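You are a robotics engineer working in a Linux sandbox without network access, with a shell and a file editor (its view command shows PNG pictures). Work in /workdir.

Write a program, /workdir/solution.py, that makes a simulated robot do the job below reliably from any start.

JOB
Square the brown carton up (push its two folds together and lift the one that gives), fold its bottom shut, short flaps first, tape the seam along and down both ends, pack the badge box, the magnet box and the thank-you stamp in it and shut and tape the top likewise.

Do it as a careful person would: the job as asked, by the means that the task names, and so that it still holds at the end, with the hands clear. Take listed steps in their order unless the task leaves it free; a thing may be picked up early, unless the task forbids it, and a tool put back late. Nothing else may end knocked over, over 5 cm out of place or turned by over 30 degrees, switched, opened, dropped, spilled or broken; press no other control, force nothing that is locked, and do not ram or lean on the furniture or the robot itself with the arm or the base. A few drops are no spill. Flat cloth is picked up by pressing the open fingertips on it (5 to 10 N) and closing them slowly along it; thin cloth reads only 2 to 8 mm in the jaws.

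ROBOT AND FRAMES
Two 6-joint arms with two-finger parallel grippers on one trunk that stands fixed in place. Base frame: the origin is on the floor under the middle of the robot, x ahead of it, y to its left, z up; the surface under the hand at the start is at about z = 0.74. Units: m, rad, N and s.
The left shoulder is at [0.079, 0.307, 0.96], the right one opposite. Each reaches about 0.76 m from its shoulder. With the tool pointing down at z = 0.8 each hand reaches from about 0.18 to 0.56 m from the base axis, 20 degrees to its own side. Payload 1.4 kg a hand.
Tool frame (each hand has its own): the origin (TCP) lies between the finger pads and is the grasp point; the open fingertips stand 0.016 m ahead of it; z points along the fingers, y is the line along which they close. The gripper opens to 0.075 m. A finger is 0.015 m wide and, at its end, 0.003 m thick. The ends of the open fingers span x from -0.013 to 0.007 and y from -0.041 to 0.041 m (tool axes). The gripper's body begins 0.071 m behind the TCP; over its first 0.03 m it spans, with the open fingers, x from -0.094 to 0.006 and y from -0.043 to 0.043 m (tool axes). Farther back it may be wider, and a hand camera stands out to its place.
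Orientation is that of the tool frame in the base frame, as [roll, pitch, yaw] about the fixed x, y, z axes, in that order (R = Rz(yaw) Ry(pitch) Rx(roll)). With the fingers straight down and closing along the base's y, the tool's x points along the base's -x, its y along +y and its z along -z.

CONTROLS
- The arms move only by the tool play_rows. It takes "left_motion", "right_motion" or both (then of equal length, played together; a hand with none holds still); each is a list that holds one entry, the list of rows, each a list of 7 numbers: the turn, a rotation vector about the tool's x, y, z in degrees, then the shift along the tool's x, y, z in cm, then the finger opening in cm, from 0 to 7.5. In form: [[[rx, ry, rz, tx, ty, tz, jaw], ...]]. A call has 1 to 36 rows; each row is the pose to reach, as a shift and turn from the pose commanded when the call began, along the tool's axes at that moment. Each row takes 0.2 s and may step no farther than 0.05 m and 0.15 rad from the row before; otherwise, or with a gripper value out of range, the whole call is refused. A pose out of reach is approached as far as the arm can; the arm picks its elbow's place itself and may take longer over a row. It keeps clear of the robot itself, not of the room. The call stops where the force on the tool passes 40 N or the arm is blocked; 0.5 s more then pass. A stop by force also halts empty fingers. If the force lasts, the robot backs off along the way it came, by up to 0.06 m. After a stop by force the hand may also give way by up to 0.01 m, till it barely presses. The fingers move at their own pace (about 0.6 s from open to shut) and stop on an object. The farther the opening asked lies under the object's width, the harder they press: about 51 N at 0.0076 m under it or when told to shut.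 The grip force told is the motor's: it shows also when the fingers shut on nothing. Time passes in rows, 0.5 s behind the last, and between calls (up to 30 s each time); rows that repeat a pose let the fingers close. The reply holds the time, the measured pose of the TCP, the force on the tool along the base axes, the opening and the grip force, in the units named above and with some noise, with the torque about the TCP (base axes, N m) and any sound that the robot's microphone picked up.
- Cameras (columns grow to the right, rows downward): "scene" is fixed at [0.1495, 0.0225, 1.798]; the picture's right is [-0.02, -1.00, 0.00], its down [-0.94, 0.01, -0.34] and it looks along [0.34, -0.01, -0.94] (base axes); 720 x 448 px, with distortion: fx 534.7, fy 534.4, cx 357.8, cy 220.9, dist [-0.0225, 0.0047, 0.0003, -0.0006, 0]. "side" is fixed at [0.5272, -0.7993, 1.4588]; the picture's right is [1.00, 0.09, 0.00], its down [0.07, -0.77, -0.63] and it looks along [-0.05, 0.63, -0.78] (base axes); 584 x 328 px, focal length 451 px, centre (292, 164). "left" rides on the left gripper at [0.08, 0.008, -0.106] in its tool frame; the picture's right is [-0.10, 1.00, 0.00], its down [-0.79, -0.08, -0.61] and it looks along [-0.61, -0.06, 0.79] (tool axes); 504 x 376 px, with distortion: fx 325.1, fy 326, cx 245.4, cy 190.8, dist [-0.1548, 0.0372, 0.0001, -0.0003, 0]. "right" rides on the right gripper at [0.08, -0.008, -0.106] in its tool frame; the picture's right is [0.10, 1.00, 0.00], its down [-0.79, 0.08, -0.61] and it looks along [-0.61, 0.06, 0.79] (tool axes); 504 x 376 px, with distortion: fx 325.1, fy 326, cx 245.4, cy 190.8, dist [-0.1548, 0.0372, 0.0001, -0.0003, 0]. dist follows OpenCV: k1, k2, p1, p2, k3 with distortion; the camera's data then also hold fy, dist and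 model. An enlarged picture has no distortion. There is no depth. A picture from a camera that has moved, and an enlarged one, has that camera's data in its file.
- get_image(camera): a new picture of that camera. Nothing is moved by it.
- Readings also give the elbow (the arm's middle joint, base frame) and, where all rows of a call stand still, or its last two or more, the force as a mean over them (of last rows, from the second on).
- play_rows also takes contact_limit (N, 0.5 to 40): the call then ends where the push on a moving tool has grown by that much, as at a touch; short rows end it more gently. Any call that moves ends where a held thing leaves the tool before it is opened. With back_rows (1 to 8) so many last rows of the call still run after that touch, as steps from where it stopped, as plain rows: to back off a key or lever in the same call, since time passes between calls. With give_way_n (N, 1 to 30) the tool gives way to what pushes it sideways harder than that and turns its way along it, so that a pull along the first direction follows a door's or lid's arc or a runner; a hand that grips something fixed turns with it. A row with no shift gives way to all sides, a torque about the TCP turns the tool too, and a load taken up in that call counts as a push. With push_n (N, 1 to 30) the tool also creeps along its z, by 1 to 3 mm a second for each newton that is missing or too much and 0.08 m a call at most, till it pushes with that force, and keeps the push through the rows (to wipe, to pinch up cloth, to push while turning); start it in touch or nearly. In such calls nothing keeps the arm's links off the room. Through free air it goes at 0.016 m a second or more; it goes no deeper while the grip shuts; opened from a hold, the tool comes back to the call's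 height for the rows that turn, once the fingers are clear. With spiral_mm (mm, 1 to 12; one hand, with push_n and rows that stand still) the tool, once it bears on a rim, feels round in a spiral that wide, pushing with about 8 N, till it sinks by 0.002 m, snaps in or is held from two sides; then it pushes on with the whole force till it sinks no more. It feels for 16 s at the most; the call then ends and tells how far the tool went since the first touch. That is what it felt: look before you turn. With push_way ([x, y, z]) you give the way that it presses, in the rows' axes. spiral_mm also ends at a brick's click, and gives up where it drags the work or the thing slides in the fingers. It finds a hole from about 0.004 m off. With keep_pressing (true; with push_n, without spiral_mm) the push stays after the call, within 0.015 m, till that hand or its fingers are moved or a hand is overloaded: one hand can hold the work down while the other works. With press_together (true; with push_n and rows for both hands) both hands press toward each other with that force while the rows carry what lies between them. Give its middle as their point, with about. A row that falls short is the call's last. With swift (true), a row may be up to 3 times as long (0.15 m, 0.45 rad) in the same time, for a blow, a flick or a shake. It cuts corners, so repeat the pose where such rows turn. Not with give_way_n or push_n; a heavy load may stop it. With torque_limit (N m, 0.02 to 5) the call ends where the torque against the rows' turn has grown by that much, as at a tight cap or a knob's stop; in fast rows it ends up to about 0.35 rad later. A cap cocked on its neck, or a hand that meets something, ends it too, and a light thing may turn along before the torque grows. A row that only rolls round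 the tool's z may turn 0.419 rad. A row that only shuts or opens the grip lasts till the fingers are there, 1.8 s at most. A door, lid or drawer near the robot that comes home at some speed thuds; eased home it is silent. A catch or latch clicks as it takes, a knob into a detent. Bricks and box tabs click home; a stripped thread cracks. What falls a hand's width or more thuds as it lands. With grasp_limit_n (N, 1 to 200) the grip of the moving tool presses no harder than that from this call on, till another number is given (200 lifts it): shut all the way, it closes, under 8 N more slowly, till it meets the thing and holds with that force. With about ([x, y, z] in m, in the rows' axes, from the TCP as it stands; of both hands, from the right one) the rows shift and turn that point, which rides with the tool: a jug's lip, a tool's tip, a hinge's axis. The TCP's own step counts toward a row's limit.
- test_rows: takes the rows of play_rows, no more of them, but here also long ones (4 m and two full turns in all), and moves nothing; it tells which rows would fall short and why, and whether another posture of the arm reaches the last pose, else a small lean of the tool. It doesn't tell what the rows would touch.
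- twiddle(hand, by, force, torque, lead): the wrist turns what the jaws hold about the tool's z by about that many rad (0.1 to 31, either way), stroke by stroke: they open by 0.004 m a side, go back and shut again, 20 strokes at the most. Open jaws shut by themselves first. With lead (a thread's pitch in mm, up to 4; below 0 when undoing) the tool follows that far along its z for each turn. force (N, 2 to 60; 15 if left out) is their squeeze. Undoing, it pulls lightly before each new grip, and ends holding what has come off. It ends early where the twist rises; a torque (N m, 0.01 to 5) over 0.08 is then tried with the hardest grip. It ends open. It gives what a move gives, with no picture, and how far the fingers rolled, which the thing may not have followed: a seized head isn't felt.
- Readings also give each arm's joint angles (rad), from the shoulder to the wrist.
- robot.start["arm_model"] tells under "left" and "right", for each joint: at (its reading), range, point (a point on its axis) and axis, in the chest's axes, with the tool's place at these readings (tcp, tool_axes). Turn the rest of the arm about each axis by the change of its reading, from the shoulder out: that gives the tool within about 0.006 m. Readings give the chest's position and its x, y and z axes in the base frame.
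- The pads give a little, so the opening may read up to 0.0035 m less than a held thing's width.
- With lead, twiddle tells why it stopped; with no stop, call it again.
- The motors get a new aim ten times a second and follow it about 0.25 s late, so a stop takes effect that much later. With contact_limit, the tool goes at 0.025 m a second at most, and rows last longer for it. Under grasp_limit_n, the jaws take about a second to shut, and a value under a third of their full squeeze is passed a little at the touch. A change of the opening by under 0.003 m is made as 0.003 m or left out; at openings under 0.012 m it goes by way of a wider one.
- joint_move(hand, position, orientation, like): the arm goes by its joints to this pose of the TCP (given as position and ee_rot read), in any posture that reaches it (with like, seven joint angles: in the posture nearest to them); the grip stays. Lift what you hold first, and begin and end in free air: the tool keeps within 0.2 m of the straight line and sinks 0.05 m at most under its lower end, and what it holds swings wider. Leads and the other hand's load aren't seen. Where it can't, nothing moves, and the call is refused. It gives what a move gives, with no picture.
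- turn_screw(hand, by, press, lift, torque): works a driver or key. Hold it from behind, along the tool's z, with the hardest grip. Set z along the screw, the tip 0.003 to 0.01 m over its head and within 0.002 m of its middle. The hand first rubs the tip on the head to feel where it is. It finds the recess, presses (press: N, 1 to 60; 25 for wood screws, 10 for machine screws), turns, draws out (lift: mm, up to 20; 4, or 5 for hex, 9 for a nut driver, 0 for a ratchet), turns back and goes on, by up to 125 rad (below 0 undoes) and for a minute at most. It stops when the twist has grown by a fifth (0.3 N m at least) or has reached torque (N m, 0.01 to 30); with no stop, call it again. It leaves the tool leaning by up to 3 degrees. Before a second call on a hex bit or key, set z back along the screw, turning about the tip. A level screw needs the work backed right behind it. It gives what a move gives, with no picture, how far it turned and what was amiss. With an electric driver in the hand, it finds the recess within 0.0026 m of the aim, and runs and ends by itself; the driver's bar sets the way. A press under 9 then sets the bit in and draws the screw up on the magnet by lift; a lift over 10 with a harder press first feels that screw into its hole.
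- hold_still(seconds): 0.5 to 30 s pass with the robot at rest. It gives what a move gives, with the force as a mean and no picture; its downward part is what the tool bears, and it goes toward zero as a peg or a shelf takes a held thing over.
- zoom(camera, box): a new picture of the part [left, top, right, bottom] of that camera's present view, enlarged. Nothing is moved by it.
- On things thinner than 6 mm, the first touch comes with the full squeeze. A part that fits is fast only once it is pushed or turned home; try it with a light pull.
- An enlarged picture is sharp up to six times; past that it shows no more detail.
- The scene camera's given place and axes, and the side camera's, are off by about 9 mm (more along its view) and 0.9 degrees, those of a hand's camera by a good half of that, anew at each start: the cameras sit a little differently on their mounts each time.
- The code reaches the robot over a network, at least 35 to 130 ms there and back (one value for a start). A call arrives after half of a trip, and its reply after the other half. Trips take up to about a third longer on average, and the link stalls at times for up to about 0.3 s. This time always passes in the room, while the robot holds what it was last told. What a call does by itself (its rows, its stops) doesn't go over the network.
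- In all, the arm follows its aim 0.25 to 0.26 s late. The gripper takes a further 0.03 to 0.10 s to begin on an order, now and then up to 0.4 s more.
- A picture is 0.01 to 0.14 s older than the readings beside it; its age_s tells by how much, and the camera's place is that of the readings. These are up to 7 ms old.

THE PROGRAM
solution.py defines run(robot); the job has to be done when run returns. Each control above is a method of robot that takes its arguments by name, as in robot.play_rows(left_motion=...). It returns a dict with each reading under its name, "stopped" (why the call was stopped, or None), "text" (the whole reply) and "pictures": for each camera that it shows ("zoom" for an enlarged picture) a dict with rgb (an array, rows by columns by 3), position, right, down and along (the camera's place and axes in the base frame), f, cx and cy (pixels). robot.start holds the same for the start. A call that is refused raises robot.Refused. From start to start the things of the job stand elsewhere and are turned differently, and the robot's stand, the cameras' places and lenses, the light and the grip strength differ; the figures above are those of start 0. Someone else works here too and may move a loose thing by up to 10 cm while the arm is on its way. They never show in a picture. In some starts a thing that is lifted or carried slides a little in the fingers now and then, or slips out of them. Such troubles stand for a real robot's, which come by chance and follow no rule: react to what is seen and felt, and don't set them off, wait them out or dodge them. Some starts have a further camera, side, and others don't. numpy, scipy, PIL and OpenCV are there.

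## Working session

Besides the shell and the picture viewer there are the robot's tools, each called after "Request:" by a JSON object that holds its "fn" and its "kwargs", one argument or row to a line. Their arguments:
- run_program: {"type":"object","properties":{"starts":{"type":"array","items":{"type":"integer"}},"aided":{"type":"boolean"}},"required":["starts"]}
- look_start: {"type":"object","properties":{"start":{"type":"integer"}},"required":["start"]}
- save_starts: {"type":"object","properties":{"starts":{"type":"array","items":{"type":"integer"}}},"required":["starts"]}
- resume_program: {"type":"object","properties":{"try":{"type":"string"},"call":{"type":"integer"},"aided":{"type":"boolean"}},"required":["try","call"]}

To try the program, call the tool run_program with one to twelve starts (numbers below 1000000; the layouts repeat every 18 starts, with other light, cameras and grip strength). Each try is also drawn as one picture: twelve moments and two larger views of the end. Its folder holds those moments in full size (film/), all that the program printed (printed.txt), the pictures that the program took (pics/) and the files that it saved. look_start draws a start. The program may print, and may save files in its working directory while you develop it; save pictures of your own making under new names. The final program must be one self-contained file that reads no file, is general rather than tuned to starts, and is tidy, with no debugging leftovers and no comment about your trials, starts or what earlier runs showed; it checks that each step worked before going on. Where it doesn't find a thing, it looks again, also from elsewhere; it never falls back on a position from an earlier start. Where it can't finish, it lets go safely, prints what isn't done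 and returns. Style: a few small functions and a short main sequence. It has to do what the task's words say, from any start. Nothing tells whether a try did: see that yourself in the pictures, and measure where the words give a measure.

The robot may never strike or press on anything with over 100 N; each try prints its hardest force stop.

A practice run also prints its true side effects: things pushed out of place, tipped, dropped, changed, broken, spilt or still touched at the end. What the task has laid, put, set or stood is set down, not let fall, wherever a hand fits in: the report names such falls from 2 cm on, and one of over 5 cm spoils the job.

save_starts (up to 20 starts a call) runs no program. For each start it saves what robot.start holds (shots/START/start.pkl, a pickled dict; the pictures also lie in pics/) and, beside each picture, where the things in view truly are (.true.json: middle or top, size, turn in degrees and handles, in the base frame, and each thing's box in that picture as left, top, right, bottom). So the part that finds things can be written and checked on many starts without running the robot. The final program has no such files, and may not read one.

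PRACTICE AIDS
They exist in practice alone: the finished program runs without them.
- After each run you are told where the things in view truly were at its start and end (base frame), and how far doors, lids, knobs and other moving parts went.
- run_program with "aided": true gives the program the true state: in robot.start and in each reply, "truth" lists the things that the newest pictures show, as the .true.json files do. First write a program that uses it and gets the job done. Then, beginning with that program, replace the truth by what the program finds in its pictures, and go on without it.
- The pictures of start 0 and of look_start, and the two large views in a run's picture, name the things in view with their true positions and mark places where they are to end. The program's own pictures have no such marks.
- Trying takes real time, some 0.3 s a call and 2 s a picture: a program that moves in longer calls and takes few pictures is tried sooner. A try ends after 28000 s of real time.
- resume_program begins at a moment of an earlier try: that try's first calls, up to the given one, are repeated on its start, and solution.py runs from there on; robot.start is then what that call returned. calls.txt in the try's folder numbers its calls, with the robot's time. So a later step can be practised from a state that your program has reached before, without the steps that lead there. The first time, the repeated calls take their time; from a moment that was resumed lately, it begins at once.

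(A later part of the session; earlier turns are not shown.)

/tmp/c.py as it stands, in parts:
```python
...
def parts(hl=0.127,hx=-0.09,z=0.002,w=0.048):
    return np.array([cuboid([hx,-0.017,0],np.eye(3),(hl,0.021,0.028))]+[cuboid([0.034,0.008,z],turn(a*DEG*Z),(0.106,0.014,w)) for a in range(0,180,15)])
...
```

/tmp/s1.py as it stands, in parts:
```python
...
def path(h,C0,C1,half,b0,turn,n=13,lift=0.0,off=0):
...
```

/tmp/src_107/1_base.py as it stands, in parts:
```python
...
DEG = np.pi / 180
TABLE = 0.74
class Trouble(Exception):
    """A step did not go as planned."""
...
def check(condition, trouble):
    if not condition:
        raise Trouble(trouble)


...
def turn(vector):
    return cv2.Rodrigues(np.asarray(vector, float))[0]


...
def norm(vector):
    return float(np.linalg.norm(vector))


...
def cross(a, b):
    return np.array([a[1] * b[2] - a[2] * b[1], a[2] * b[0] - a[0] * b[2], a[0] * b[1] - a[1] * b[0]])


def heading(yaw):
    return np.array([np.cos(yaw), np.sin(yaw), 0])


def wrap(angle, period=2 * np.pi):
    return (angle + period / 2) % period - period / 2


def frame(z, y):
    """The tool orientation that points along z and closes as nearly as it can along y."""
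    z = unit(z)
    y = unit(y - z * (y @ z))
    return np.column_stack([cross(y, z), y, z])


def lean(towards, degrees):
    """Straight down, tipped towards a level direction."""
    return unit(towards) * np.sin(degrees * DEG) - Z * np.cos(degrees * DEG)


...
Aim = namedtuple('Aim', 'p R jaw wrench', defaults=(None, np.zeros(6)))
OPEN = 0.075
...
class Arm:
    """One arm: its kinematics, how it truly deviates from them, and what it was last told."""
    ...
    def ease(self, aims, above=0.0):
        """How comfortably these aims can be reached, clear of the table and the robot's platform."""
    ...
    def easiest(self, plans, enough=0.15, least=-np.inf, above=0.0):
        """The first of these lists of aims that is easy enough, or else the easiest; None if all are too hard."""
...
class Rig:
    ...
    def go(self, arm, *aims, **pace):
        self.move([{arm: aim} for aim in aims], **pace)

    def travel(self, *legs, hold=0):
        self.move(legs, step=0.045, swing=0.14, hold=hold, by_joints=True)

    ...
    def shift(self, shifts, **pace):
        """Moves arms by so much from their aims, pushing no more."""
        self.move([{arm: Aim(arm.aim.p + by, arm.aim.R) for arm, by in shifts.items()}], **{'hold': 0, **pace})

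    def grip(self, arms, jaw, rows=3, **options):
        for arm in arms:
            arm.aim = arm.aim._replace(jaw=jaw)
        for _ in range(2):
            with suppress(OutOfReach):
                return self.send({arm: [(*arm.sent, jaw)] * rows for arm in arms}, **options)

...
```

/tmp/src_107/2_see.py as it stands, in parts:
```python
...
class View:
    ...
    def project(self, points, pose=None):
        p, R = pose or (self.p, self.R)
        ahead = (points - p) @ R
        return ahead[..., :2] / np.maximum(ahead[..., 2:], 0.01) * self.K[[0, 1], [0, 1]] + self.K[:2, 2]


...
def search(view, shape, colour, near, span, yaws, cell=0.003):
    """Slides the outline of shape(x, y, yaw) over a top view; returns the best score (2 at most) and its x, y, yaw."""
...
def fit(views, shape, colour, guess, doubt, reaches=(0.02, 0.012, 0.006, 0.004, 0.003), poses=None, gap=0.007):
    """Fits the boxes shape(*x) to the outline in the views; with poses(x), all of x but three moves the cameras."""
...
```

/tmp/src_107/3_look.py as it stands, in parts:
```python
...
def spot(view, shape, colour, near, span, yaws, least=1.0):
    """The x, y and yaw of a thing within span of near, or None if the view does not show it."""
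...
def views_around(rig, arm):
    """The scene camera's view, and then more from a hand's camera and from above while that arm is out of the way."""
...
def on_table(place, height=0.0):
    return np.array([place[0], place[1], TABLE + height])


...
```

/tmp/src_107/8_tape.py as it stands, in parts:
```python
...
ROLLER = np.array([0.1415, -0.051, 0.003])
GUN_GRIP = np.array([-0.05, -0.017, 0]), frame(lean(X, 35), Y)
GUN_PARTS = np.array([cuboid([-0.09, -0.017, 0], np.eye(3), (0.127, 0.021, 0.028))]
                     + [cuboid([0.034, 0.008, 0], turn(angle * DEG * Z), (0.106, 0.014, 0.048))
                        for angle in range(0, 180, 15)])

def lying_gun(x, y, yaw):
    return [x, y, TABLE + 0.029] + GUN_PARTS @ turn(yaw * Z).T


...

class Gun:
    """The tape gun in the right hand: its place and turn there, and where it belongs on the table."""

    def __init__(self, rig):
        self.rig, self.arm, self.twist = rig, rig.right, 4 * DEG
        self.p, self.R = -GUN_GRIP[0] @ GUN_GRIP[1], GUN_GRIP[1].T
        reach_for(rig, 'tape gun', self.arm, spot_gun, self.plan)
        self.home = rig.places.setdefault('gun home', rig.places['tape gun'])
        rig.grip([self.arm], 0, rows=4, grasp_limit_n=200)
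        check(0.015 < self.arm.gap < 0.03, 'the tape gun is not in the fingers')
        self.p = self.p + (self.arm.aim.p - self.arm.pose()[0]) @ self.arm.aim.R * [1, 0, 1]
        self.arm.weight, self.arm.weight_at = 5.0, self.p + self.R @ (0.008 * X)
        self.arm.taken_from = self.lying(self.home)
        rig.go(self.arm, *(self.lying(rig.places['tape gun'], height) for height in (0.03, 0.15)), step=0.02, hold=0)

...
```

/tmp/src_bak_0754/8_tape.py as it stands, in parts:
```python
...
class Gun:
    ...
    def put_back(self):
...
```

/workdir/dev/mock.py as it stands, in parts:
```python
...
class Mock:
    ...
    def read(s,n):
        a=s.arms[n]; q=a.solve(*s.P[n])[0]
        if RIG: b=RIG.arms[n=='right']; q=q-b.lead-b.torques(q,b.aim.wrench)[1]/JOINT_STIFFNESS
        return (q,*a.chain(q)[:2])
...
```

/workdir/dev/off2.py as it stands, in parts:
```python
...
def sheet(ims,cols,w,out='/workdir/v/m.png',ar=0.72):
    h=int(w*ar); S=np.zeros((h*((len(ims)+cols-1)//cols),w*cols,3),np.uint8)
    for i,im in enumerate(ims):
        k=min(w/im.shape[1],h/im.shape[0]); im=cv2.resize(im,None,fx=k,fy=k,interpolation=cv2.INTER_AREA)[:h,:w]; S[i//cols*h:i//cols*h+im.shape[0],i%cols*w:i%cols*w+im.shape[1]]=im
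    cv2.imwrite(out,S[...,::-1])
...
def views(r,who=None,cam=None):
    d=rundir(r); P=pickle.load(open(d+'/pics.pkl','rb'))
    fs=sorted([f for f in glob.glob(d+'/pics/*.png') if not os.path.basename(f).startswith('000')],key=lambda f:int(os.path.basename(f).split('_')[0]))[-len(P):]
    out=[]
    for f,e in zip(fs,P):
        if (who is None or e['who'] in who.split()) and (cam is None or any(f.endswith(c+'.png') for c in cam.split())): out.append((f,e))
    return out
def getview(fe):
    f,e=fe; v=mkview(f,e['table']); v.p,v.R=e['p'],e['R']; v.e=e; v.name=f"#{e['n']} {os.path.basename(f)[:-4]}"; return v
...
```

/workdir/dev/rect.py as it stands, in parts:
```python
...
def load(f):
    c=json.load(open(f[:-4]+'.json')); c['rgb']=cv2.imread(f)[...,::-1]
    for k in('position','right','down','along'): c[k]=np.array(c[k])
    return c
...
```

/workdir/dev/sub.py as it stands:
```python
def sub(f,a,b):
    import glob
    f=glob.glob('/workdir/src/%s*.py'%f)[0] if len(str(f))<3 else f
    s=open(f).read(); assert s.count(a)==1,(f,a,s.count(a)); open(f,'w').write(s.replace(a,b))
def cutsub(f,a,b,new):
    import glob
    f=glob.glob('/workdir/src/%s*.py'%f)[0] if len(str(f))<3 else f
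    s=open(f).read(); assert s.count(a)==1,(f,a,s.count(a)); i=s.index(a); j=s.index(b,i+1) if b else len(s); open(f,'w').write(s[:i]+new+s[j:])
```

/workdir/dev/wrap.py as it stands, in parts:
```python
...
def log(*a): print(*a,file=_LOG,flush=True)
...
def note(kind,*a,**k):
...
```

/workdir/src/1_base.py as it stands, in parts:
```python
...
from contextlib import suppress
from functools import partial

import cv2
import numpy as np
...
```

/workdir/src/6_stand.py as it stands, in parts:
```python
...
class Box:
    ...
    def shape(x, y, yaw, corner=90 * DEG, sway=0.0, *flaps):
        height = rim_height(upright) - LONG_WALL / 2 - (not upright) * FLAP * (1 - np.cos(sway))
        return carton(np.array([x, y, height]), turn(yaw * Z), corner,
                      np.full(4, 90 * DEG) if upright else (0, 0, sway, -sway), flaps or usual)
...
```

View /workdir/runs/109_start46/film.png

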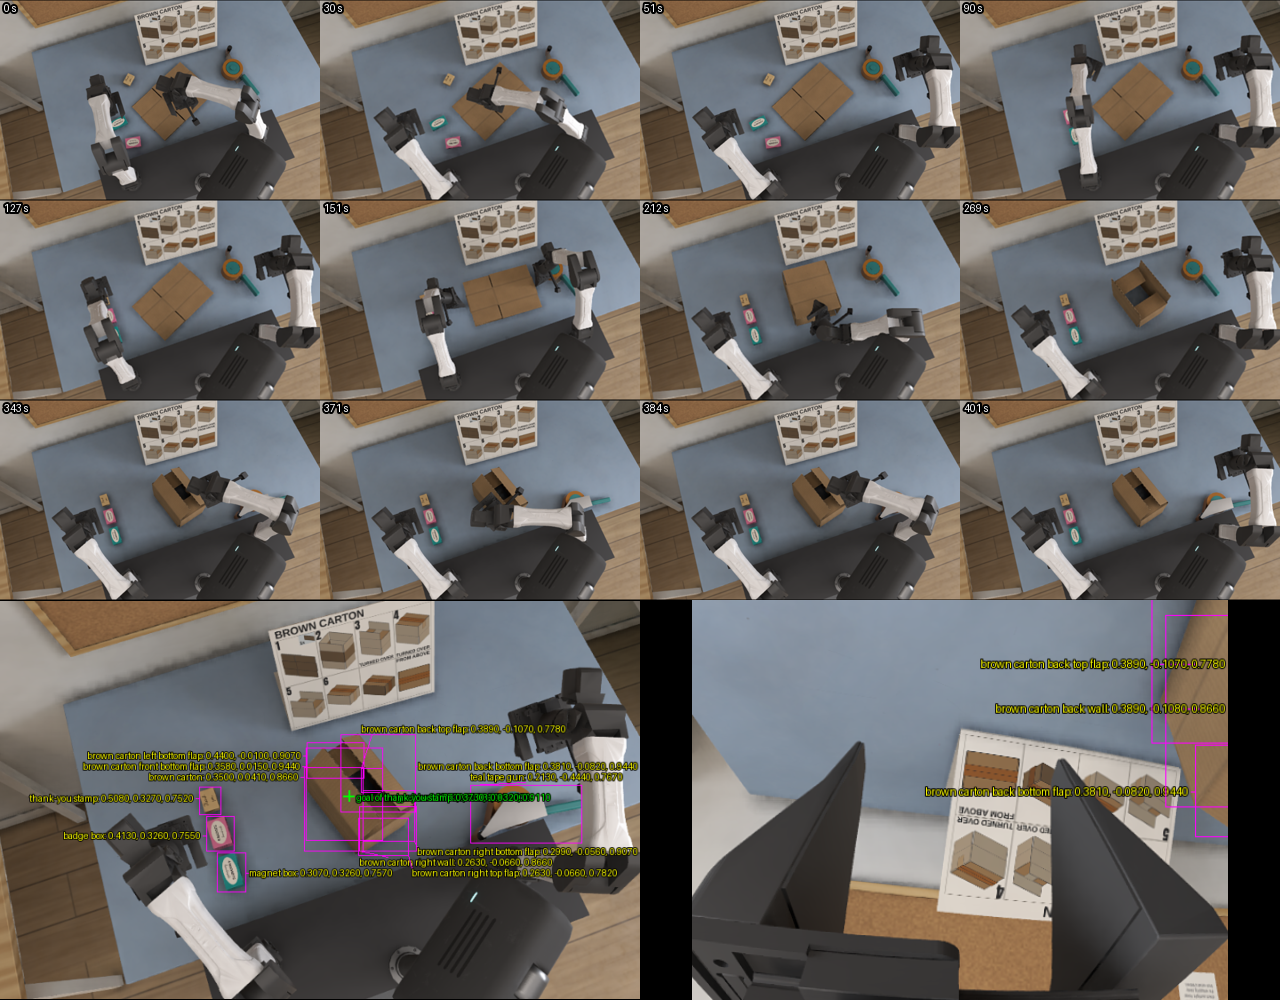

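```bash
cd /workdir && python3 - <<'E'
import glob,re,pickle,os
for f in sorted(glob.glob('runs/*/log.txt')):
    L=open(f).read().split('\n')
    for i,l in enumerate(L):
        if l.startswith('#') and 'left the tool' in l and '(right hand)' in l:
            prev=[x for x in L[:i] if x.startswith('#')][-1]
            n=int(l.split()[0][1:])
            out=''
            try:
                P=pickle.load(open(os.path.dirname(f)+'/pics.pkl','rb'))
                g=[p['T']['teal tape gun'] for p in P if p['n']>n and 'teal tape gun' in p['fresh']]
                b=[p['T']['teal tape gun'] for p in P if p['n']<n and 'teal tape gun' in p['fresh']]
                if g: out=f"from {b[-1]['centre'] if b else None} to {g[0]['centre']} yaw {g[0]['yaw']} tilt {g[0]['tilt']}"
            except Exception as e: out=str(e)
            print(f[5:-8],l.split()[2],'|',re.sub(r'C\[.*','',prev)[:60],'|',out,'|',[x for x in L if x.startswith('==')][-1][:22])
E
ls runs | awk -F_ '$1>=94' | wc -l
```

```text
090_start1 fold_short_flaps | #201 325s fold_short_flaps |l[442 9 879] e[-1 6 -8]2d F[2 -2 | from [0.479, -0.595, 0.769] to [0.479, -0.595, 0.769] yaw 20.0 tilt 0 | == end #559 914s C[387
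090_start1 fold_short_flaps | #451 734s fold_short_flaps |l[476 -1 806] e[1 7 -9]2d F[3 -1 | from [0.477, -0.598, 0.769] to [0.477, -0.598, 0.769] yaw 20.0 tilt 0 | == end #559 914s C[387
090_start17 fold_short_flaps | #158 247s fold_short_flaps |l[448 3 877] e[-2 6 -10]2d F[3 - | from [0.433, -0.545, 0.769] to [0.433, -0.545, 0.769] yaw -8.0 tilt 0 | == FAILED tape
090_start17 lay_tape | #242 383s __init__ |r[378 -557 753] e[-2 3 -3]1d F[-1 0 3] g | from [0.433, -0.545, 0.769] to [0.437, -0.584, 0.769] yaw 3.0 tilt 0 | == FAILED tape
093_start4 fold_short_flaps | #149 236s fold_short_flaps |l[445 7 875] e[8 7 -12]3d F[0 1  | from [0.397, -0.436, 0.769] to [0.397, -0.436, 0.769] yaw 2.0 tilt 0 | == end #192 306s C[356
094_start0 fold_short_flaps | #156 257s fold_short_flaps |l[452 5 878] e[3 5 -9]1d F[2 -2  | from [0.487, -0.532, 0.769] to [0.487, -0.532, 0.769] yaw -9.0 tilt 0 | == end #760 1233s C[38
094_start0 fold_short_flaps | #389 648s fold_short_flaps |l[473 3 807] e[2 3 -8]1d F[3 -1  | from [0.474, -0.537, 0.769] to [0.474, -0.537, 0.769] yaw -10.0 tilt 0 | == end #760 1233s C[38
094_start17 measure | #310 pic scene follow_box | from [0.346, -0.363, 1.062] to [0.247, -0.371, 0.789] yaw 39.0 tilt 90 | == FAILED tape
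094_start2 fold_short_flaps | #137 217s fold_short_flaps |l[462 12 879] e[9 7 -9]3d F[2 -1 | from [0.449, -0.498, 0.769] to [0.449, -0.498, 0.769] yaw 11.0 tilt 0 | == FAILED tape2
094_start2 fold_short_flaps | #530 856s fold_short_flaps |l[465 3 804] e[-3 4 -11]2d F[2 - | from [0.421, -0.506, 0.769] to [0.421, -0.506, 0.769] yaw 12.0 tilt 0 | == FAILED tape2
094_start6 fold_short_flaps | #473 751s fold_short_flaps |l[470 0 805] e[-1 6 -11]2d F[3 - | from [0.38, -0.595, 0.769] to [0.38, -0.595, 0.769] yaw 9.0 tilt 0 | == FAILED tape2
094_start6 __init__ | #723 1140s __init__ |r[322 -621 754] e[-2 1 -2]0d F[-1 1 3]  | from [0.366, -0.603, 0.769] to [0.356, -0.638, 0.769] yaw 22.0 tilt 0 | == FAILED tape2
098_start10 fold_short_flaps | #395 640s fold_short_flaps |l[480 2 804] e[0 0 0]0d F[0 0 1] | from [0.42, -0.387, 0.769] to [0.42, -0.387, 0.769] yaw 14.0 tilt 0 | == end #515 833s C[380
098_start8 fold_short_flaps | #162 251s fold_short_flaps |l[441 10 877] e[0 7 -10]2d F[2 - | from [0.378, -0.427, 0.769] to [0.378, -0.427, 0.769] yaw 25.0 tilt 0 | == FAILED tape2
098_start8 fold_short_flaps | #380 609s fold_short_flaps |l[471 -3 807] e[0 6 -9]2d F[3 -2 | from [0.38, -0.426, 0.769] to [0.38, -0.426, 0.769] yaw 26.0 tilt 0 | == FAILED tape2
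098_start9 fold_short_flaps | #141 222s fold_short_flaps |l[450 15 876] e[0 8 -11]2d F[2 - | from [0.456, -0.505, 0.769] to [0.456, -0.505, 0.769] yaw 28.0 tilt 0 | == FAILED turn_over
099_start11 fold_short_flaps | #173 264s fold_short_flaps |l[440 14 877] e[-2 6 -11]2d F[2  | from [0.46, -0.54, 0.769] to [0.46, -0.54, 0.769] yaw -5.0 tilt 0 | == end #645 1024s C[38
099_start11 put_back | #540 863s rest  | from [0.264, -0.08, 1.0] to [0.44, -0.53, 0.769] yaw 8.0 tilt 0 | == end #645 1024s C[38
099_start13 __init__ | #204 318s __init__ |r[427 -502 754] e[-2 0 -2]0d F[0 -1 4] g | from [0.46, -0.468, 0.769] to [0.463, -0.487, 0.769] yaw 33.0 tilt 0 | == FAILED tape2
099_start13 fold_short_flaps | #389 625s fold_short_flaps |l[479 5 804] e[0 0 0]0d F[-1 -1  | from [0.457, -0.468, 0.769] to [0.457, -0.468, 0.769] yaw 31.0 tilt 0 | == FAILED tape2
099_start14 fold_short_flaps | #149 233s fold_short_flaps |l[450 9 877] e[7 6 -10]2d F[2 -1 | from [0.546, -0.62, 0.769] to [0.546, -0.62, 0.769] yaw -11.0 tilt 0 | == end #690 1122s C[38
099_start14 fold_short_flaps | #378 605s fold_short_flaps |l[473 -4 808] e[1 4 -8]1d F[2 -2 | from [0.225, -0.07, 1.074] to [0.547, -0.621, 0.769] yaw -10.0 tilt 0 | == end #690 1122s C[38
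099_start14 fold_short_flaps | #382 609s fold_short_flaps |l[480 -2 807] e[0 0 0]0d F[-1 0  | from [0.225, -0.07, 1.074] to [0.547, -0.621, 0.769] yaw -10.0 tilt 0 | == end #690 1122s C[38
105_start18 fold_short_flaps | #378 609s fold_short_flaps |l[476 -5 807] e[2 3 -8]1d F[2 -2 | from [0.482, -0.531, 0.769] to [0.482, -0.531, 0.769] yaw -8.0 tilt 0 | == end #509 810s C[384
105_start19 fold_short_flaps | #157 237s fold_short_flaps |l[445 10 880] e[1 6 -7]2d F[2 -1 | from [0.479, -0.595, 0.769] to [0.479, -0.595, 0.769] yaw 20.0 tilt 0 | == end #515 807s C[386
105_start20 fold_short_flaps | #158 242s fold_short_flaps |l[444 9 874] e[-3 8 -13]2d F[2 - | from [0.449, -0.498, 0.769] to [0.449, -0.498, 0.769] yaw 11.0 tilt 0 | == end #535 846s C[387
105_start20 fold_short_flaps | #162 246s fold_short_flaps |l[457 13 872] e[0 0 0]0d F[-1 0  | from [0.449, -0.498, 0.769] to [0.449, -0.498, 0.769] yaw 11.0 tilt 0 | == end #535 846s C[387
105_start20 fold_short_flaps | #387 620s fold_short_flaps |l[485 4 813] e[10 5 -3]3d F[1 -2 | from [0.459, -0.503, 0.769] to [0.459, -0.503, 0.769] yaw 12.0 tilt 0 | == end #535 846s C[387
105_start20 __init__ | #427 684s __init__ |r[428 -528 754] e[-2 -2 -2]0d F[0 0 4] g | from [0.459, -0.503, 0.769] to [0.451, -0.536, 0.769] yaw 15.0 tilt 0 | == end #535 846s C[387
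105_start21 fold_short_flaps | #165 254s fold_short_flaps |l[461 14 873] e[0 0 0]0d F[-2 1  | from [0.329, -0.584, 0.769] to [0.329, -0.584, 0.769] yaw 15.0 tilt 0 | == end #544 850s C[379
105_start23 fold_short_flaps | #150 239s fold_short_flaps |l[457 17 877] e[0 0 0]0d F[0 -1  | from None to [0.556, -0.662, 0.769] yaw 19.0 tilt 0 | == FAILED tape2
107_start24 fold_short_flaps | #166 249s fold_short_flaps |l[452 12 874] e[3 6 -14]1d F[2 - | from [0.404, -0.586, 0.769] to [0.404, -0.586, 0.769] yaw 10.0 tilt 0 | == end #505 787s C[387
107_start26 fold_short_flaps | #166 251s fold_short_flaps |l[454 16 876] e[6 6 -11]2d F[4 - | from [0.378, -0.427, 0.769] to [0.378, -0.427, 0.769] yaw 25.0 tilt 0 | == end #572 899s C[387
107_start29 fold_short_flaps | #140 203s fold_short_flaps |l[440 14 877] e[-2 6 -10]2d F[2  | from [0.46, -0.541, 0.769] to [0.46, -0.541, 0.769] yaw -5.0 tilt 0 | == end #525 799s C[386
107_start30 fold_short_flaps | #225 355s fold_short_flaps |l[449 7 879] e[2 5 -9]2d F[2 -2  | from [0.444, -0.499, 0.769] to [0.444, -0.499, 0.769] yaw 24.0 tilt 0 | == end #656 1020s C[38
107_start31 fold_short_flaps | #170 263s fold_short_flaps |l[454 3 877] e[2 7 -11]2d F[4 -2 | from [0.46, -0.469, 0.769] to [0.46, -0.469, 0.769] yaw 31.0 tilt 0 | == end #535 839s C[384
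107_start31 fold_short_flaps | #174 268s fold_short_flaps |l[462 6 875] e[0 0 0]0d F[0 0 1] | from [0.46, -0.469, 0.769] to [0.46, -0.469, 0.769] yaw 31.0 tilt 0 | == end #535 839s C[384
107_start31 fold_short_flaps | #407 642s fold_short_flaps |l[476 -3 806] e[1 6 -9]2d F[3 -2 | from [0.462, -0.471, 0.769] to [0.462, -0.471, 0.769] yaw 31.0 tilt 0 | == end #535 839s C[384
107_start32 fold_short_flaps | #147 225s fold_short_flaps |l[446 3 876] e[-3 4 -11]2d F[3 - | from [0.546, -0.62, 0.769] to [0.546, -0.62, 0.769] yaw -11.0 tilt 0 | == end #512 796s C[384
107_start32 fold_short_flaps | #386 605s fold_short_flaps |l[483 8 804] e[0 0 0]0d F[0 0 0] | from [0.234, -0.074, 1.074] to [0.551, -0.623, 0.769] yaw -10.0 tilt 0 | == end #512 796s C[384
107_start33 fold_short_flaps | #174 273s fold_short_flaps |l[443 13 877] e[-2 8 -11]3d F[2  | from [0.449, -0.467, 0.769] to [0.449, -0.467, 0.769] yaw -13.0 tilt 0 | == FAILED fold_long_fl
107_start33 fold_short_flaps | #178 278s fold_short_flaps |l[452 15 875] e[0 0 0]0d F[-1 0  | from [0.449, -0.467, 0.769] to [0.449, -0.467, 0.769] yaw -13.0 tilt 0 | == FAILED fold_long_fl
107_start34 fold_short_flaps | #150 237s fold_short_flaps |l[439 12 876] e[-4 8 -11]3d F[3  | from [0.385, -0.61, 0.769] to [0.385, -0.61, 0.769] yaw 9.0 tilt 0 | == FAILED fold_long_fl
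107_start35 fold_short_flaps | #179 279s fold_short_flaps |l[441 8 876] e[-2 6 -11]2d F[2 - | from [0.432, -0.545, 0.769] to [0.432, -0.545, 0.769] yaw -8.0 tilt 0 | == end #548 869s C[381
107_start35 fold_short_flaps | #417 664s fold_short_flaps |l[471 -1 800] e[-4 6 -15]2d F[3  | from [0.434, -0.548, 0.769] to [0.434, -0.548, 0.769] yaw -8.0 tilt 0 | == end #548 869s C[381
109_start36 fold_short_flaps | #405 625s fold_short_flaps |l[474 -5 804] e[-2 4 -11]1d F[2  | from [0.491, -0.534, 0.769] to [0.491, -0.534, 0.769] yaw -8.0 tilt 0 | == end #537 822s C[382
109_start36 fold_short_flaps | #409 630s fold_short_flaps |l[484 -4 805] e[0 0 0]0d F[-2 0  | from [0.491, -0.534, 0.769] to [0.491, -0.534, 0.769] yaw -8.0 tilt 0 | == end #537 822s C[382
109_start37 fold_short_flaps | #372 606s fold_short_flaps |l[465 2 804] e[-5 7 -11]2d F[3 - | from [0.478, -0.594, 0.769] to [0.478, -0.594, 0.769] yaw 20.0 tilt 0 | == end #512 823s C[379
109_start38 fold_short_flaps | #143 220s fold_short_flaps |l[455 10 878] e[5 6 -9]2d F[-1 0 | from [0.449, -0.498, 0.769] to [0.449, -0.498, 0.769] yaw 11.0 tilt 0 | == end #543 871s C[386
109_start38 __init__ | #192 297s __init__ |r[418 -523 753] e[-1 1 -3]0d F[-1 -2 5]  | from [0.449, -0.498, 0.769] to [0.449, -0.504, 0.769] yaw 14.0 tilt 0 | == end #543 871s C[386
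109_start38 fold_short_flaps | #408 659s fold_short_flaps |l[475 5 806] e[1 6 -9]2d F[2 -2  | from [0.445, -0.494, 0.769] to [0.445, -0.494, 0.769] yaw 12.0 tilt 0 | == end #543 871s C[386
109_start39 fold_short_flaps | #179 293s fold_short_flaps |l[455 6 878] e[7 7 -10]2d F[3 -2 | from [0.329, -0.584, 0.769] to [0.329, -0.584, 0.769] yaw 15.0 tilt 0 | == end #574 944s C[383
109_start42 fold_short_flaps | #158 271s fold_short_flaps |l[446 13 878] e[3 7 -9]2d F[2 0  | from [0.404, -0.586, 0.769] to [0.404, -0.586, 0.769] yaw 10.0 tilt 0 | == end #534 889s C[390
109_start42 fold_short_flaps | #162 276s fold_short_flaps |l[453 14 877] e[0 0 0]0d F[0 0 0 | from [0.404, -0.586, 0.769] to [0.404, -0.586, 0.769] yaw 10.0 tilt 0 | == end #534 889s C[390
109_start42 fold_short_flaps | #390 661s fold_short_flaps |l[479 -5 804] e[1 7 -11]2d F[4 - | from [0.398, -0.588, 0.769] to [0.398, -0.588, 0.769] yaw 11.0 tilt 0 | == end #534 889s C[390
109_start42 fold_short_flaps | #394 666s fold_short_flaps |l[487 -3 801] e[0 0 0]0d F[-1 0  | from [0.398, -0.588, 0.769] to [0.398, -0.588, 0.769] yaw 11.0 tilt 0 | == end #534 889s C[390
109_start43 fold_short_flaps | #146 226s fold_short_flaps |l[452 11 877] e[0 8 -11]2d F[2 - | from [0.404, -0.528, 0.769] to [0.404, -0.528, 0.769] yaw 25.0 tilt 0 | == end #504 805s C[388
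109_start43 fold_short_flaps | #150 231s fold_short_flaps |l[460 13 876] e[0 0 0]0d F[-1 1  | from [0.404, -0.528, 0.769] to [0.404, -0.528, 0.769] yaw 25.0 tilt 0 | == end #504 805s C[388
109_start44 fold_short_flaps | #153 226s fold_short_flaps |l[449 13 875] e[0 0 0]0d F[-1 0  | from [0.378, -0.427, 0.769] to [0.378, -0.427, 0.769] yaw 25.0 tilt 0 | == end #498 777s C[382
109_start44 fold_short_flaps | #370 580s fold_short_flaps |l[478 5 801] e[1 8 -14]2d F[5 -3 | from [0.377, -0.429, 0.769] to [0.377, -0.429, 0.769] yaw 25.0 tilt 0 | == end #498 777s C[382
109_start46 fold_short_flaps | #161 245s fold_short_flaps |l[452 15 875] e[0 0 0]0d F[0 0 1 | from [0.409, -0.388, 0.769] to [0.409, -0.388, 0.769] yaw 14.0 tilt 0 | == FAILED tape
109_start46 rest | #212 323s __init__ |r[365 -421 906] e[4 -4 1]2d F[0 1 -6] g2 | from [0.409, -0.388, 0.769] to [0.236, -0.439, 0.768] yaw 86.0 tilt 174 | == FAILED tape
109_start47 fold_short_flaps | #374 608s fold_short_flaps |l[474 -3 803] e[-2 9 -12]2d F[3  | from [0.465, -0.543, 0.769] to [0.465, -0.543, 0.769] yaw -5.0 tilt 0 | == end #503 812s C[382
58
```

```bash
cd /workdir && cat dev/off2.py | cut -c1-220 | head -40; ls runs/094_start17/pics | tail -12 | tr '\n' ' '; ls runs/109_start46/pics | grep png | tail -9 | tr '\n' ' '; grep "pic .* views_around" runs/094_start17/log.txt | tail -8 | tr '\n' ' '
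```

```text
import glob,os,json,pickle,sys,time
if os.path.exists('/workdir/v/m.png'): os.remove('/workdir/v/m.png')
for f in sorted(glob.glob('/workdir/src/[0-8]_*.py')): exec(compile(open(f).read(),f,'exec'))
np.set_printoptions(precision=3,suppress=True,linewidth=200)
def loadpic(f):
    c=json.load(open(f[:-4]+'.json')); c['rgb']=np.ascontiguousarray(cv2.imread(f)[...,::-1]); return c
def mkview(f,table=None):
    c=loadpic(f); v=View(c,table); v.rgb=cv2.undistort(c['rgb'],v.K,np.array(c['dist'],float)) if c.get('dist') else c['rgb']; return v
def draw(v,B,pose=None,scale=1,full=False,col=(255,0,0),im=None):
    im=cv2.resize(v.rgb,None,fx=scale,fy=scale) if im is None else im
    if B is None: return im
    if full:
        for b in v.project(B,pose):
            for i,j in EDGES: cv2.line(im,*[tuple(np.clip(np.round((b[k]+0.5)*scale-0.5),-9999,9999).astype(int).tolist()) for k in(i,j)],col,1)
    else:
        for q in outline(v,B,pose,0.005)[1]: cv2.circle(im,tuple(np.round((q+0.5)*scale-0.5).astype(int).tolist()),1,col,-1)
    return im
def sheet(ims,cols,w,out='/workdir/v/m.png',ar=0.72):
    h=int(w*ar); S=np.zeros((h*((len(ims)+cols-1)//cols),w*cols,3),np.uint8)
    for i,im in enumerate(ims):
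        k=min(w/im.shape[1],h/im.shape[0]); im=cv2.resize(im,None,fx=k,fy=k,interpolation=cv2.INTER_AREA)[:h,:w]; S[i//cols*h:i//cols*h+im.shape[0],i%cols*w:i%cols*w+im.shape[1]]=im
    cv2.imwrite(out,S[...,::-1])
def true_flat(T):
    P=[];Q=[]
    for k,q in(('c',(-0.075,0)),('c back wall',(0.075,0)),('c left wall',(-0.11,0)),('c back top flap',(0.075,0.0888)),('c back bottom flap',(0.075,-0.0888)),('c front top flap',(-0.075,0.0888)),('c front bottom flap',(-
        if k in T: P.append(T[k]['centre'][:2]); Q.append((q[1],-q[0]))
    P=np.array(P);Q=np.array(Q); zp=(P-P.mean(0))@[1,1j]; zq=(Q-Q.mean(0))@[1,1j]; yaw=np.angle((zp*zq.conj()).sum())
    return np.array((*(P.mean(0)-turn(yaw*Z)[:2,:2]@Q.mean(0)),yaw))
LAY=pickle.load(open('/workdir/dev/lay.pkl','rb'))
def rundir(r):
    r,*st=str(r).split(':'); return glob.glob('/workdir/runs/%03d_start%s'%(int(r),st[0] if st else '*'))[0]
def views(r,who=None,cam=None):
    d=rundir(r); P=pickle.load(open(d+'/pics.pkl','rb'))
    fs=sorted([f for f in glob.glob(d+'/pics/*.png') if not os.path.basename(f).startswith('000')],key=lambda f:int(os.path.basename(f).split('_')[0]))[-len(P):]
    out=[]
    for f,e in zip(fs,P):
        if (who is None or e['who'] in who.split()) and (cam is None or any(f.endswith(c+'.png') for c in cam.split())): out.append((f,e))
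    return out
def getview(fe):
    f,e=fe; v=mkview(f,e['table']); v.p,v.R=e['p'],e['R']; v.e=e; v.name=f"#{e['n']} {os.path.basename(f)[:-4]}"; return v
383_scene.json 383_scene.png 384_right.json 384_right.png 386_scene.json 386_scene.png 387_right.json 387_right.png 389_scene.json 389_scene.png 390_right.json 390_right.png 288_right.png 296_zoom.png 297_scene.png 299_scene.png 300_right.png 302_scene.png 303_right.png 305_scene.png 306_right.png #333 pic right views_around #342 pic scene views_around #344 pic scene views_around #345 pic right views_around #347 pic scene views_around #348 pic right views_around #350 pic scene views_around #351 pic right views_around 
```

```bash
cd /workdir && cat > /tmp/a.py <<'E'
exec(open('/workdir/dev/off2.py').read())
ims=[]
for r in('109:46','094:17'):
    V=[getview(x) for x in views(r,'views_around')[-7:]]
    g=V[-1].e['T']['teal tape gun']; print(g)
    for v in V:
        q=v.project(np.array(g['centre'])); h=int(v.K[0,0]*0.22/norm(np.array(g['centre'])-v.p))
        if not(0<q[0]<v.rgb.shape[1] and 0<q[1]<v.rgb.shape[0]): continue
        M=np.float32([[200/h,0,200-q[0]*200/h],[0,200/h,200-q[1]*200/h]])
        ims.append(cv2.warpAffine(v.rgb,M,(400,400)))
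print(len(ims)); sheet(ims,6,250,ar=1)
E
python3 /tmp/a.py
```

```text
{'name': 'teal tape gun', 'centre': [0.22, -0.444, 0.767], 'size': [0.307, 0.125, 0.058], 'yaw': 83.0, 'tilt': 176, 'foot_top_z': [0.727, 0.807], 'handles': [[0.191, -0.534, 0.761]]}
{'name': 'teal tape gun', 'centre': [0.247, -0.371, 0.789], 'size': [0.307, 0.125, 0.058], 'yaw': 39.0, 'tilt': 90, 'foot_top_z': [0.676, 0.903], 'handles': [[0.175, -0.43, 0.772]]}
10
```

View /workdir/v/m.png

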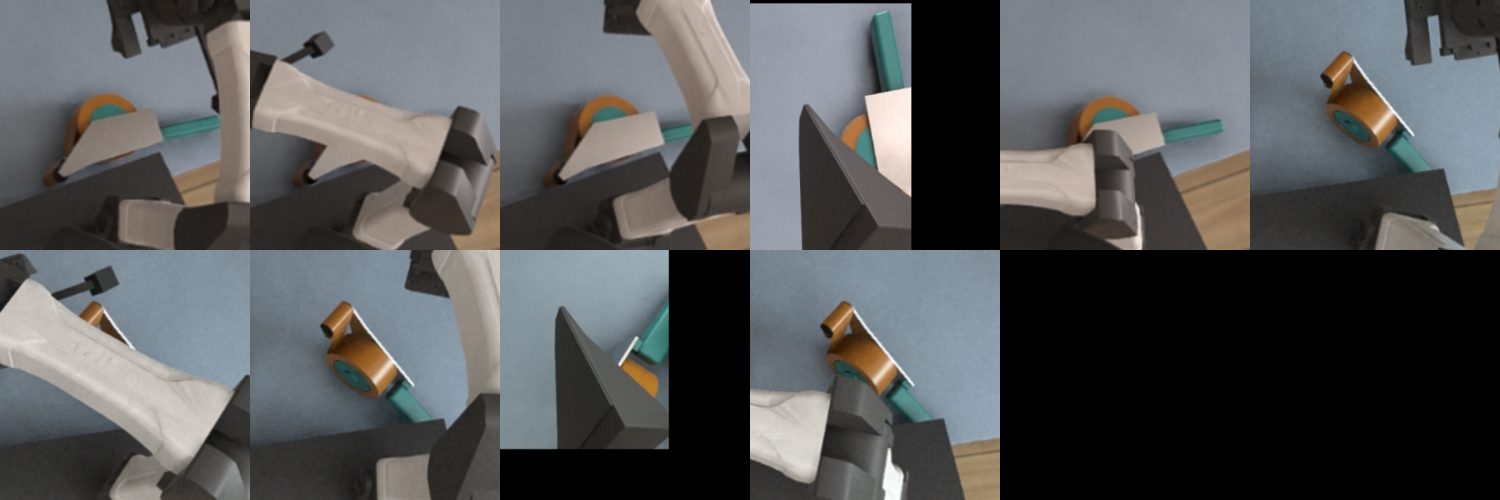

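```bash
cd /workdir && cat > /tmp/a.py <<'E'
exec(open('/workdir/dev/off2.py').read())
REST={0:(0,0.029),180:(-3,0.027),90:(-6,0.047),-90:(-21,0.049)}
def gun_shape(roll):
    pitch,h=REST[roll]; parts=GUN_PARTS@(turn(pitch*DEG*Y)@turn(roll*DEG*X)).T
    return lambda x,y,yaw:[x,y,TABLE+h]+parts@turn(yaw*Z).T
def classify(v):
    out=[]
    for roll in REST:
        sh=gun_shape(roll); s,p=search(v,sh,'brown or teal',np.array([0.4,-0.45]),0.3,np.arange(-180,180,6)*DEG)
        f=fit([v],sh,'brown or teal',p,[0.01,0.01,0.15],(0.012,0.008,0.005,0.003),gap=0.005)
        out.append(f'{roll}: {s:.2f} {f.seen:.2f} {np.round(f.x*[1000,1000,1/DEG]).astype(int)}')
    return ' | '.join(out)
for r,sl in(('109:46',slice(-7,None)),('094:17',slice(-7,None)),('109:36',slice(1,2)),('109:40',slice(1,2)),('109:41',slice(1,2))):
    V=[getview(x) for x in views(r,'views_around')[sl]]
    g=V[-1].e['T'].get('teal tape gun'); print(r,g and (g['centre'],g['yaw']))
    for v in V: t=time.time(); print(' ',v.name[-7:],classify(v),round(time.time()-t,1))
E
python3 /tmp/a.py
```

```text
109:46 ([0.22, -0.444, 0.767], 83.0)
  7_scene 0: 0.86 0.33 [ 216 -442   60] | 180: 1.00 0.51 [ 213 -441   82] | 90: 0.91 0.15 [ 225 -425   70] | -90: 0.88 0.12 [ 225 -429   69] 0.3
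  9_scene 0: 0.70 0.04 [ 619 -281  -61] | 180: 0.72 0.02 [ 650 -339  119] | 90: 0.70 0.08 [ 630 -264 -109] | -90: 0.70 0.06 [ 631 -265 -107] 0.3
  0_right 0: 0.54 0.00 [ 628 -201  -42] | 180: 0.51 0.00 [ 631 -198  -24] | 90: 0.57 0.00 [ 655 -168 -120] | -90: 0.55 0.00 [ 655 -165 -108] 0.3
  2_scene 0: 0.79 0.23 [ 343 -139  126] | 180: 0.88 0.22 [ 330 -148  126] | 90: 0.75 0.14 [ 221 -426   68] | -90: 0.73 0.15 [ 219 -429   66] 0.3
  3_right 0: 0.52 0.12 [ 213 -446   64] | 180: 0.69 0.37 [ 208 -445   82] | 90: 0.68 0.05 [ 218 -442   80] | -90: 0.62 0.04 [ 218 -444   79] 0.3
  5_scene 0: 0.85 0.31 [ 212 -444   63] | 180: 0.98 0.52 [ 208 -442   82] | 90: 0.91 0.16 [ 220 -424   70] | -90: 0.89 0.15 [ 220 -428   69] 0.3
  6_right 0: 0.17 0.02 [ 306 -144  104] | 180: 0.20 0.07 [ 287 -148  104] | 90: 0.27 0.34 [ 268 -152  -75] | -90: 0.27 0.13 [ 285 -133  107] 0.3
094:17 ([0.247, -0.371, 0.789], 39.0)
  1_scene 0: 0.98 0.22 [ 235 -374   31] | 180: 0.97 0.25 [ 295 -351 -169] | 90: 1.11 0.30 [ 243 -369   42] | -90: 1.14 0.40 [ 237 -374   39] 0.3
  3_scene 0: 0.69 0.00 [ 625 -300  120] | 180: 0.72 0.00 [ 613 -300  126] | 90: 0.65 0.00 [ 589 -231 -114] | -90: 0.68 0.00 [ 592 -234 -108] 0.3
  4_right 0: 0.62 0.00 [ 580 -216  -42] | 180: 0.61 0.00 [ 574 -213  -24] | 90: 0.56 0.00 [ 553 -243   30] | -90: 0.54 0.20 [ 335 -336  170] 0.3
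  6_scene 0: 0.97 0.17 [ 292 -366   22] | 180: 0.97 0.24 [ 295 -351 -169] | 90: 1.07 0.29 [ 243 -369   42] | -90: 1.11 0.40 [ 237 -374   39] 0.3
  7_right 0: 0.51 0.00 [ 604 -528   30] | 180: 0.49 0.00 [ 604 -531   54] | 90: 0.48 0.23 [ 242 -373   38] | -90: 0.49 0.32 [ 240 -372   40] 0.3
  9_scene 0: 0.98 0.20 [ 294 -368   21] | 180: 0.92 0.18 [ 290 -361   39] | 90: 1.05 0.24 [ 279 -350   38] | -90: 1.08 0.23 [ 279 -352   38] 0.3
  0_right 0: 0.18 0.06 [ 292 -135   89] | 180: 0.22 0.08 [ 280 -139  102] | 90: 0.24 0.04 [ 283 -153  104] | -90: 0.25 0.04 [ 283 -152  104] 0.3
109:36 ([0.487, -0.532, 0.769], -9.0)
  2_scene 0: 1.46 0.50 [ 491 -530   -7] | 180: 1.25 0.28 [ 551 -549  156] | 90: 1.17 0.22 [ 513 -543   -2] | -90: 1.16 0.22 [ 510 -541   -4] 0.3
109:40 ([0.397, -0.436, 0.769], 2.0)
  2_scene 0: 1.58 0.64 [ 383 -433    3] | 180: 1.29 0.37 [ 381 -429   21] | 90: 1.19 0.27 [ 459 -425  141] | -90: 1.19 0.27 [ 399 -432   11] 0.3
109:41 ([0.556, -0.662, 0.769], 19.0)
  4_scene 0: 1.16 0.27 [ 617 -636  160] | 180: 1.10 0.29 [ 618 -634 -171] | 90: 1.03 0.17 [ 605 -614  157] | -90: 0.98 0.18 [ 607 -616  161] 0.3
```

```bash
cd /workdir && python3 - <<'E'
exec(open('dev/sub.py').read())
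F='src/8_tape.py'
cutsub(F,"def lying_gun(x, y, yaw):","class Gun:",'''# How the gun can lie: for each roll about its handle, its pitch, its height, and the rolls that bring it nearer to 0.
GUN_RESTS = {0: (0, 0.029, (0,)), 90: (-6, 0.047, (20, 35)), -90: (-21, 0.049, (-20, -35)), 180: (-3, 0.027, (-75, -90))}


def gun_turn(yaw, pitch, roll):
    return turn(yaw * Z) @ turn(pitch * DEG * Y) @ turn(roll * DEG * X)


def lying_gun(x, y, yaw, roll=0):
    pitch, height, _ = GUN_RESTS[roll]
    return [x, y, TABLE + height] + GUN_PARTS @ gun_turn(yaw, pitch, roll).T


def spot_gun(view, near=np.array([0.42, -0.5]), span=0.3):
    return spot(view, lying_gun, 'brown or teal', near, span, np.arange(-90, 91, 6) * DEG)


def find_fallen_gun(rig):
    """The gun's roll, and its x, y and yaw, however it lies."""
    fits = []
    for view, roll in product(views_around(rig, rig.right), GUN_RESTS):
        shape = partial(lying_gun, roll=roll)
        score, place = search(view, shape, 'brown or teal', np.array([0.4, -0.48]), 0.27, np.arange(-180, 180, 6) * DEG)
        found = fit([view], shape, 'brown or teal', place, [0.01, 0.01, 0.15], (0.012, 0.008, 0.005, 0.003), gap=0.005)
        fits.append((score + found.seen, roll, found.x))
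    score, roll, place = max(fits, key=lambda found: found[0])
    note('fallen', roll, place * [1000, 1000, 1 / DEG], {r: round(max(f[0] for f in fits if f[1] == r), 2) for r in GUN_RESTS}, D['T'].get('teal tape gun'))  #dev
    check(score > 1.3, 'the tape gun is nowhere to be seen')
    return roll, place


def righting_moves(roll, place):
    """Ways to take a fallen gun from above and to set it down on free table, turned towards its right side."""
    (pitch, height, next_rolls), grip, along = GUN_RESTS[roll], np.array([-0.063, -0.017, 0]), heading(place[2])
    before = gun_turn(place[2], pitch, roll)
    p = on_table(place, height) + before @ grip
    for slope, next_roll, yaw, tilt, side in product((0, 15, 30), next_rolls, (0, 30, -30, 60, -60, 90, -90),
                                                     (35, 15, 55, 0, -20), (1, -1)):
        R, after = frame(lean(along, tilt), side * cross(Z, along)), gun_turn(yaw * DEG, slope, next_roll)
        lowest = ((np.vstack([*GUN_PARTS, ROLLER - 0.013 * Y]) - grip) @ after[2]).min()
        yield [Aim(p + 0.1 * Z, R, OPEN), Aim(p, R), Aim(on_table([0.33, -0.47], 0.006 - lowest), after @ before.T @ R)]


def right_gun(rig):
    """Sees to it that the gun lies right side up and handy again after a mishap."""
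    arm = rig.right
    for _ in range(4):
        roll, place = find_fallen_gun(rig)
        grasp = Aim(on_table(place, 0.029) + turn(place[2] * Z) @ GUN_GRIP[0], turn(place[2] * Z) @ GUN_GRIP[1])
        if not roll and abs(wrap(place[2])) < 65 * DEG and arm.ease([grasp]) > 0.02:
            rig.places['tape gun'] = np.r_[place[:2], wrap(place[2])]
            return
        plan = arm.easiest(righting_moves(roll, place), 0.1, -0.03, above=0.005)
        check(plan, 'the tape gun is out of reach')
        above, grasp, down = plan
        rig.travel({arm: above._replace(p=above.p + 0.1 * Z)})
        rig.go(arm, above, grasp, step=0.015)
        rig.grip([arm], 0, rows=4, grasp_limit_n=200)
        check(arm.gap > 0.015, 'the tape gun is not in the fingers')
        arm.taken_from, arm.weight, arm.weight_at = grasp, 5.0, 0.07 * heading(place[2]) @ grasp.R
        rig.shift({arm: 0.15 * Z}, step=0.02)
        arm.taken_from = down
        put_back(rig, arm)
    raise Trouble('the tape gun could not be righted')


''')
sub(F,'''        self.p, self.R = -GUN_GRIP[0] @ GUN_GRIP[1], GUN_GRIP[1].T
''','''        self.p, self.R = -GUN_GRIP[0] @ GUN_GRIP[1], GUN_GRIP[1].T
        if 'gun home' in rig.places:
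            right_gun(rig)
''')
sub(1,"from functools import partial\n","from functools import partial\nfrom itertools import product\n")
E
cat > /tmp/a.py <<'E'
exec(open('/workdir/dev/off2.py').read())
arm=Arm('right',-1); rng=np.random.default_rng(0)
for roll in GUN_RESTS:
    out=[]; t=time.time()
    cases=[(0.22,-0.444,83*DEG),(0.247,-0.371,39*DEG)]+[(rng.uniform(0.25,0.55),rng.uniform(-0.65,-0.3),rng.uniform(-np.pi,np.pi)) for _ in range(14)]
    for pl in cases:
        plans=list(righting_moves(roll,np.array(pl))); p=arm.easiest(plans,0.1,-0.03,above=0.005)
        if p is None: out.append('NONE'+str(np.round(pl,2))); continue
        i=[k for k,q in enumerate(plans) if q is p][0]; c=list(product((0,15,30),GUN_RESTS[roll][2],(0,30,-30,60,-60,90,-90),(35,15,55,0,-20),(1,-1)))[i]
        out.append(f'{c}{arm.ease(p,0.005):.2f}'.replace(' ',''))
    print(roll,*out,round(time.time()-t))
E
python3 /tmp/a.py
```

```text
0 (0,0,30,35,-1)0.16 (0,0,0,-20,1)0.20 (0,0,60,-20,-1)0.48 (0,0,30,15,-1)0.26 (0,0,0,35,1)0.34 (0,0,60,-20,-1)0.19 NONE[ 0.51 -0.64  1.44] (0,0,0,-20,1)0.28 (0,0,30,15,-1)0.14 (0,0,0,35,1)0.15 (0,0,60,-20,-1)0.48 (0,0,0,35,1)0.34 (0,0,0,15,1)0.10 (0,0,0,35,1)0.34 (0,0,30,0,-1)0.13 (0,0,0,35,1)0.34 1
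90 (0,35,60,15,-1)0.20 (0,35,0,-20,1)0.12 (0,20,0,15,1)0.13 NONE[ 0.52 -0.57  0.77] (0,35,0,-20,1)0.12 (0,35,60,15,-1)0.20 (0,20,0,15,1)0.13 NONE[ 0.49 -0.57 -2.81] (0,20,0,0,1)0.11 (0,20,0,15,1)0.13 (0,20,0,15,1)0.13 (0,35,60,15,-1)0.20 (0,20,0,15,1)0.13 (0,35,90,0,-1)0.33 (0,35,0,-20,1)0.11 (0,35,90,0,-1)0.33 2
-90 (15,-20,-90,15,-1)0.14 (0,-35,90,-20,1)0.10 (0,-20,-60,15,1)0.16 NONE[ 0.53 -0.61  1.44] (0,-35,90,-20,-1)-0.02 (0,-35,90,-20,-1)-0.02 (15,-20,-90,15,-1)0.14 (0,-20,-30,35,1)0.26 (0,-20,-30,35,1)0.26 (0,-35,90,-20,-1)-0.02 (0,-35,90,-20,1)0.14 (15,-20,-90,15,-1)0.14 (0,-35,90,-20,-1)-0.02 (15,-20,-90,15,-1)0.14 (0,-35,90,-20,-1)-0.02 (0,-20,-30,35,1)0.26 5
180 (30,-90,-60,15,-1)0.15 NONE[ 0.25 -0.37  0.68] NONE[ 0.52 -0.57 -2.36] (15,-90,-30,35,1)0.10 (15,-90,-30,35,1)0.10 (15,-90,-30,35,1)0.10 (15,-90,-30,35,1)0.10 (30,-90,-60,15,-1)0.11 (30,-90,-60,15,-1)0.10 NONE[ 0.5  -0.5   2.07] (30,-90,-60,15,-1)0.15 (15,-90,-60,15,1)0.05 NONE[ 0.53 -0.61  2.29] NONE[ 0.27 -0.52 -0.44] (30,-90,-60,15,-1)0.15 NONE[ 0.34 -0.56  2.28] 6
```

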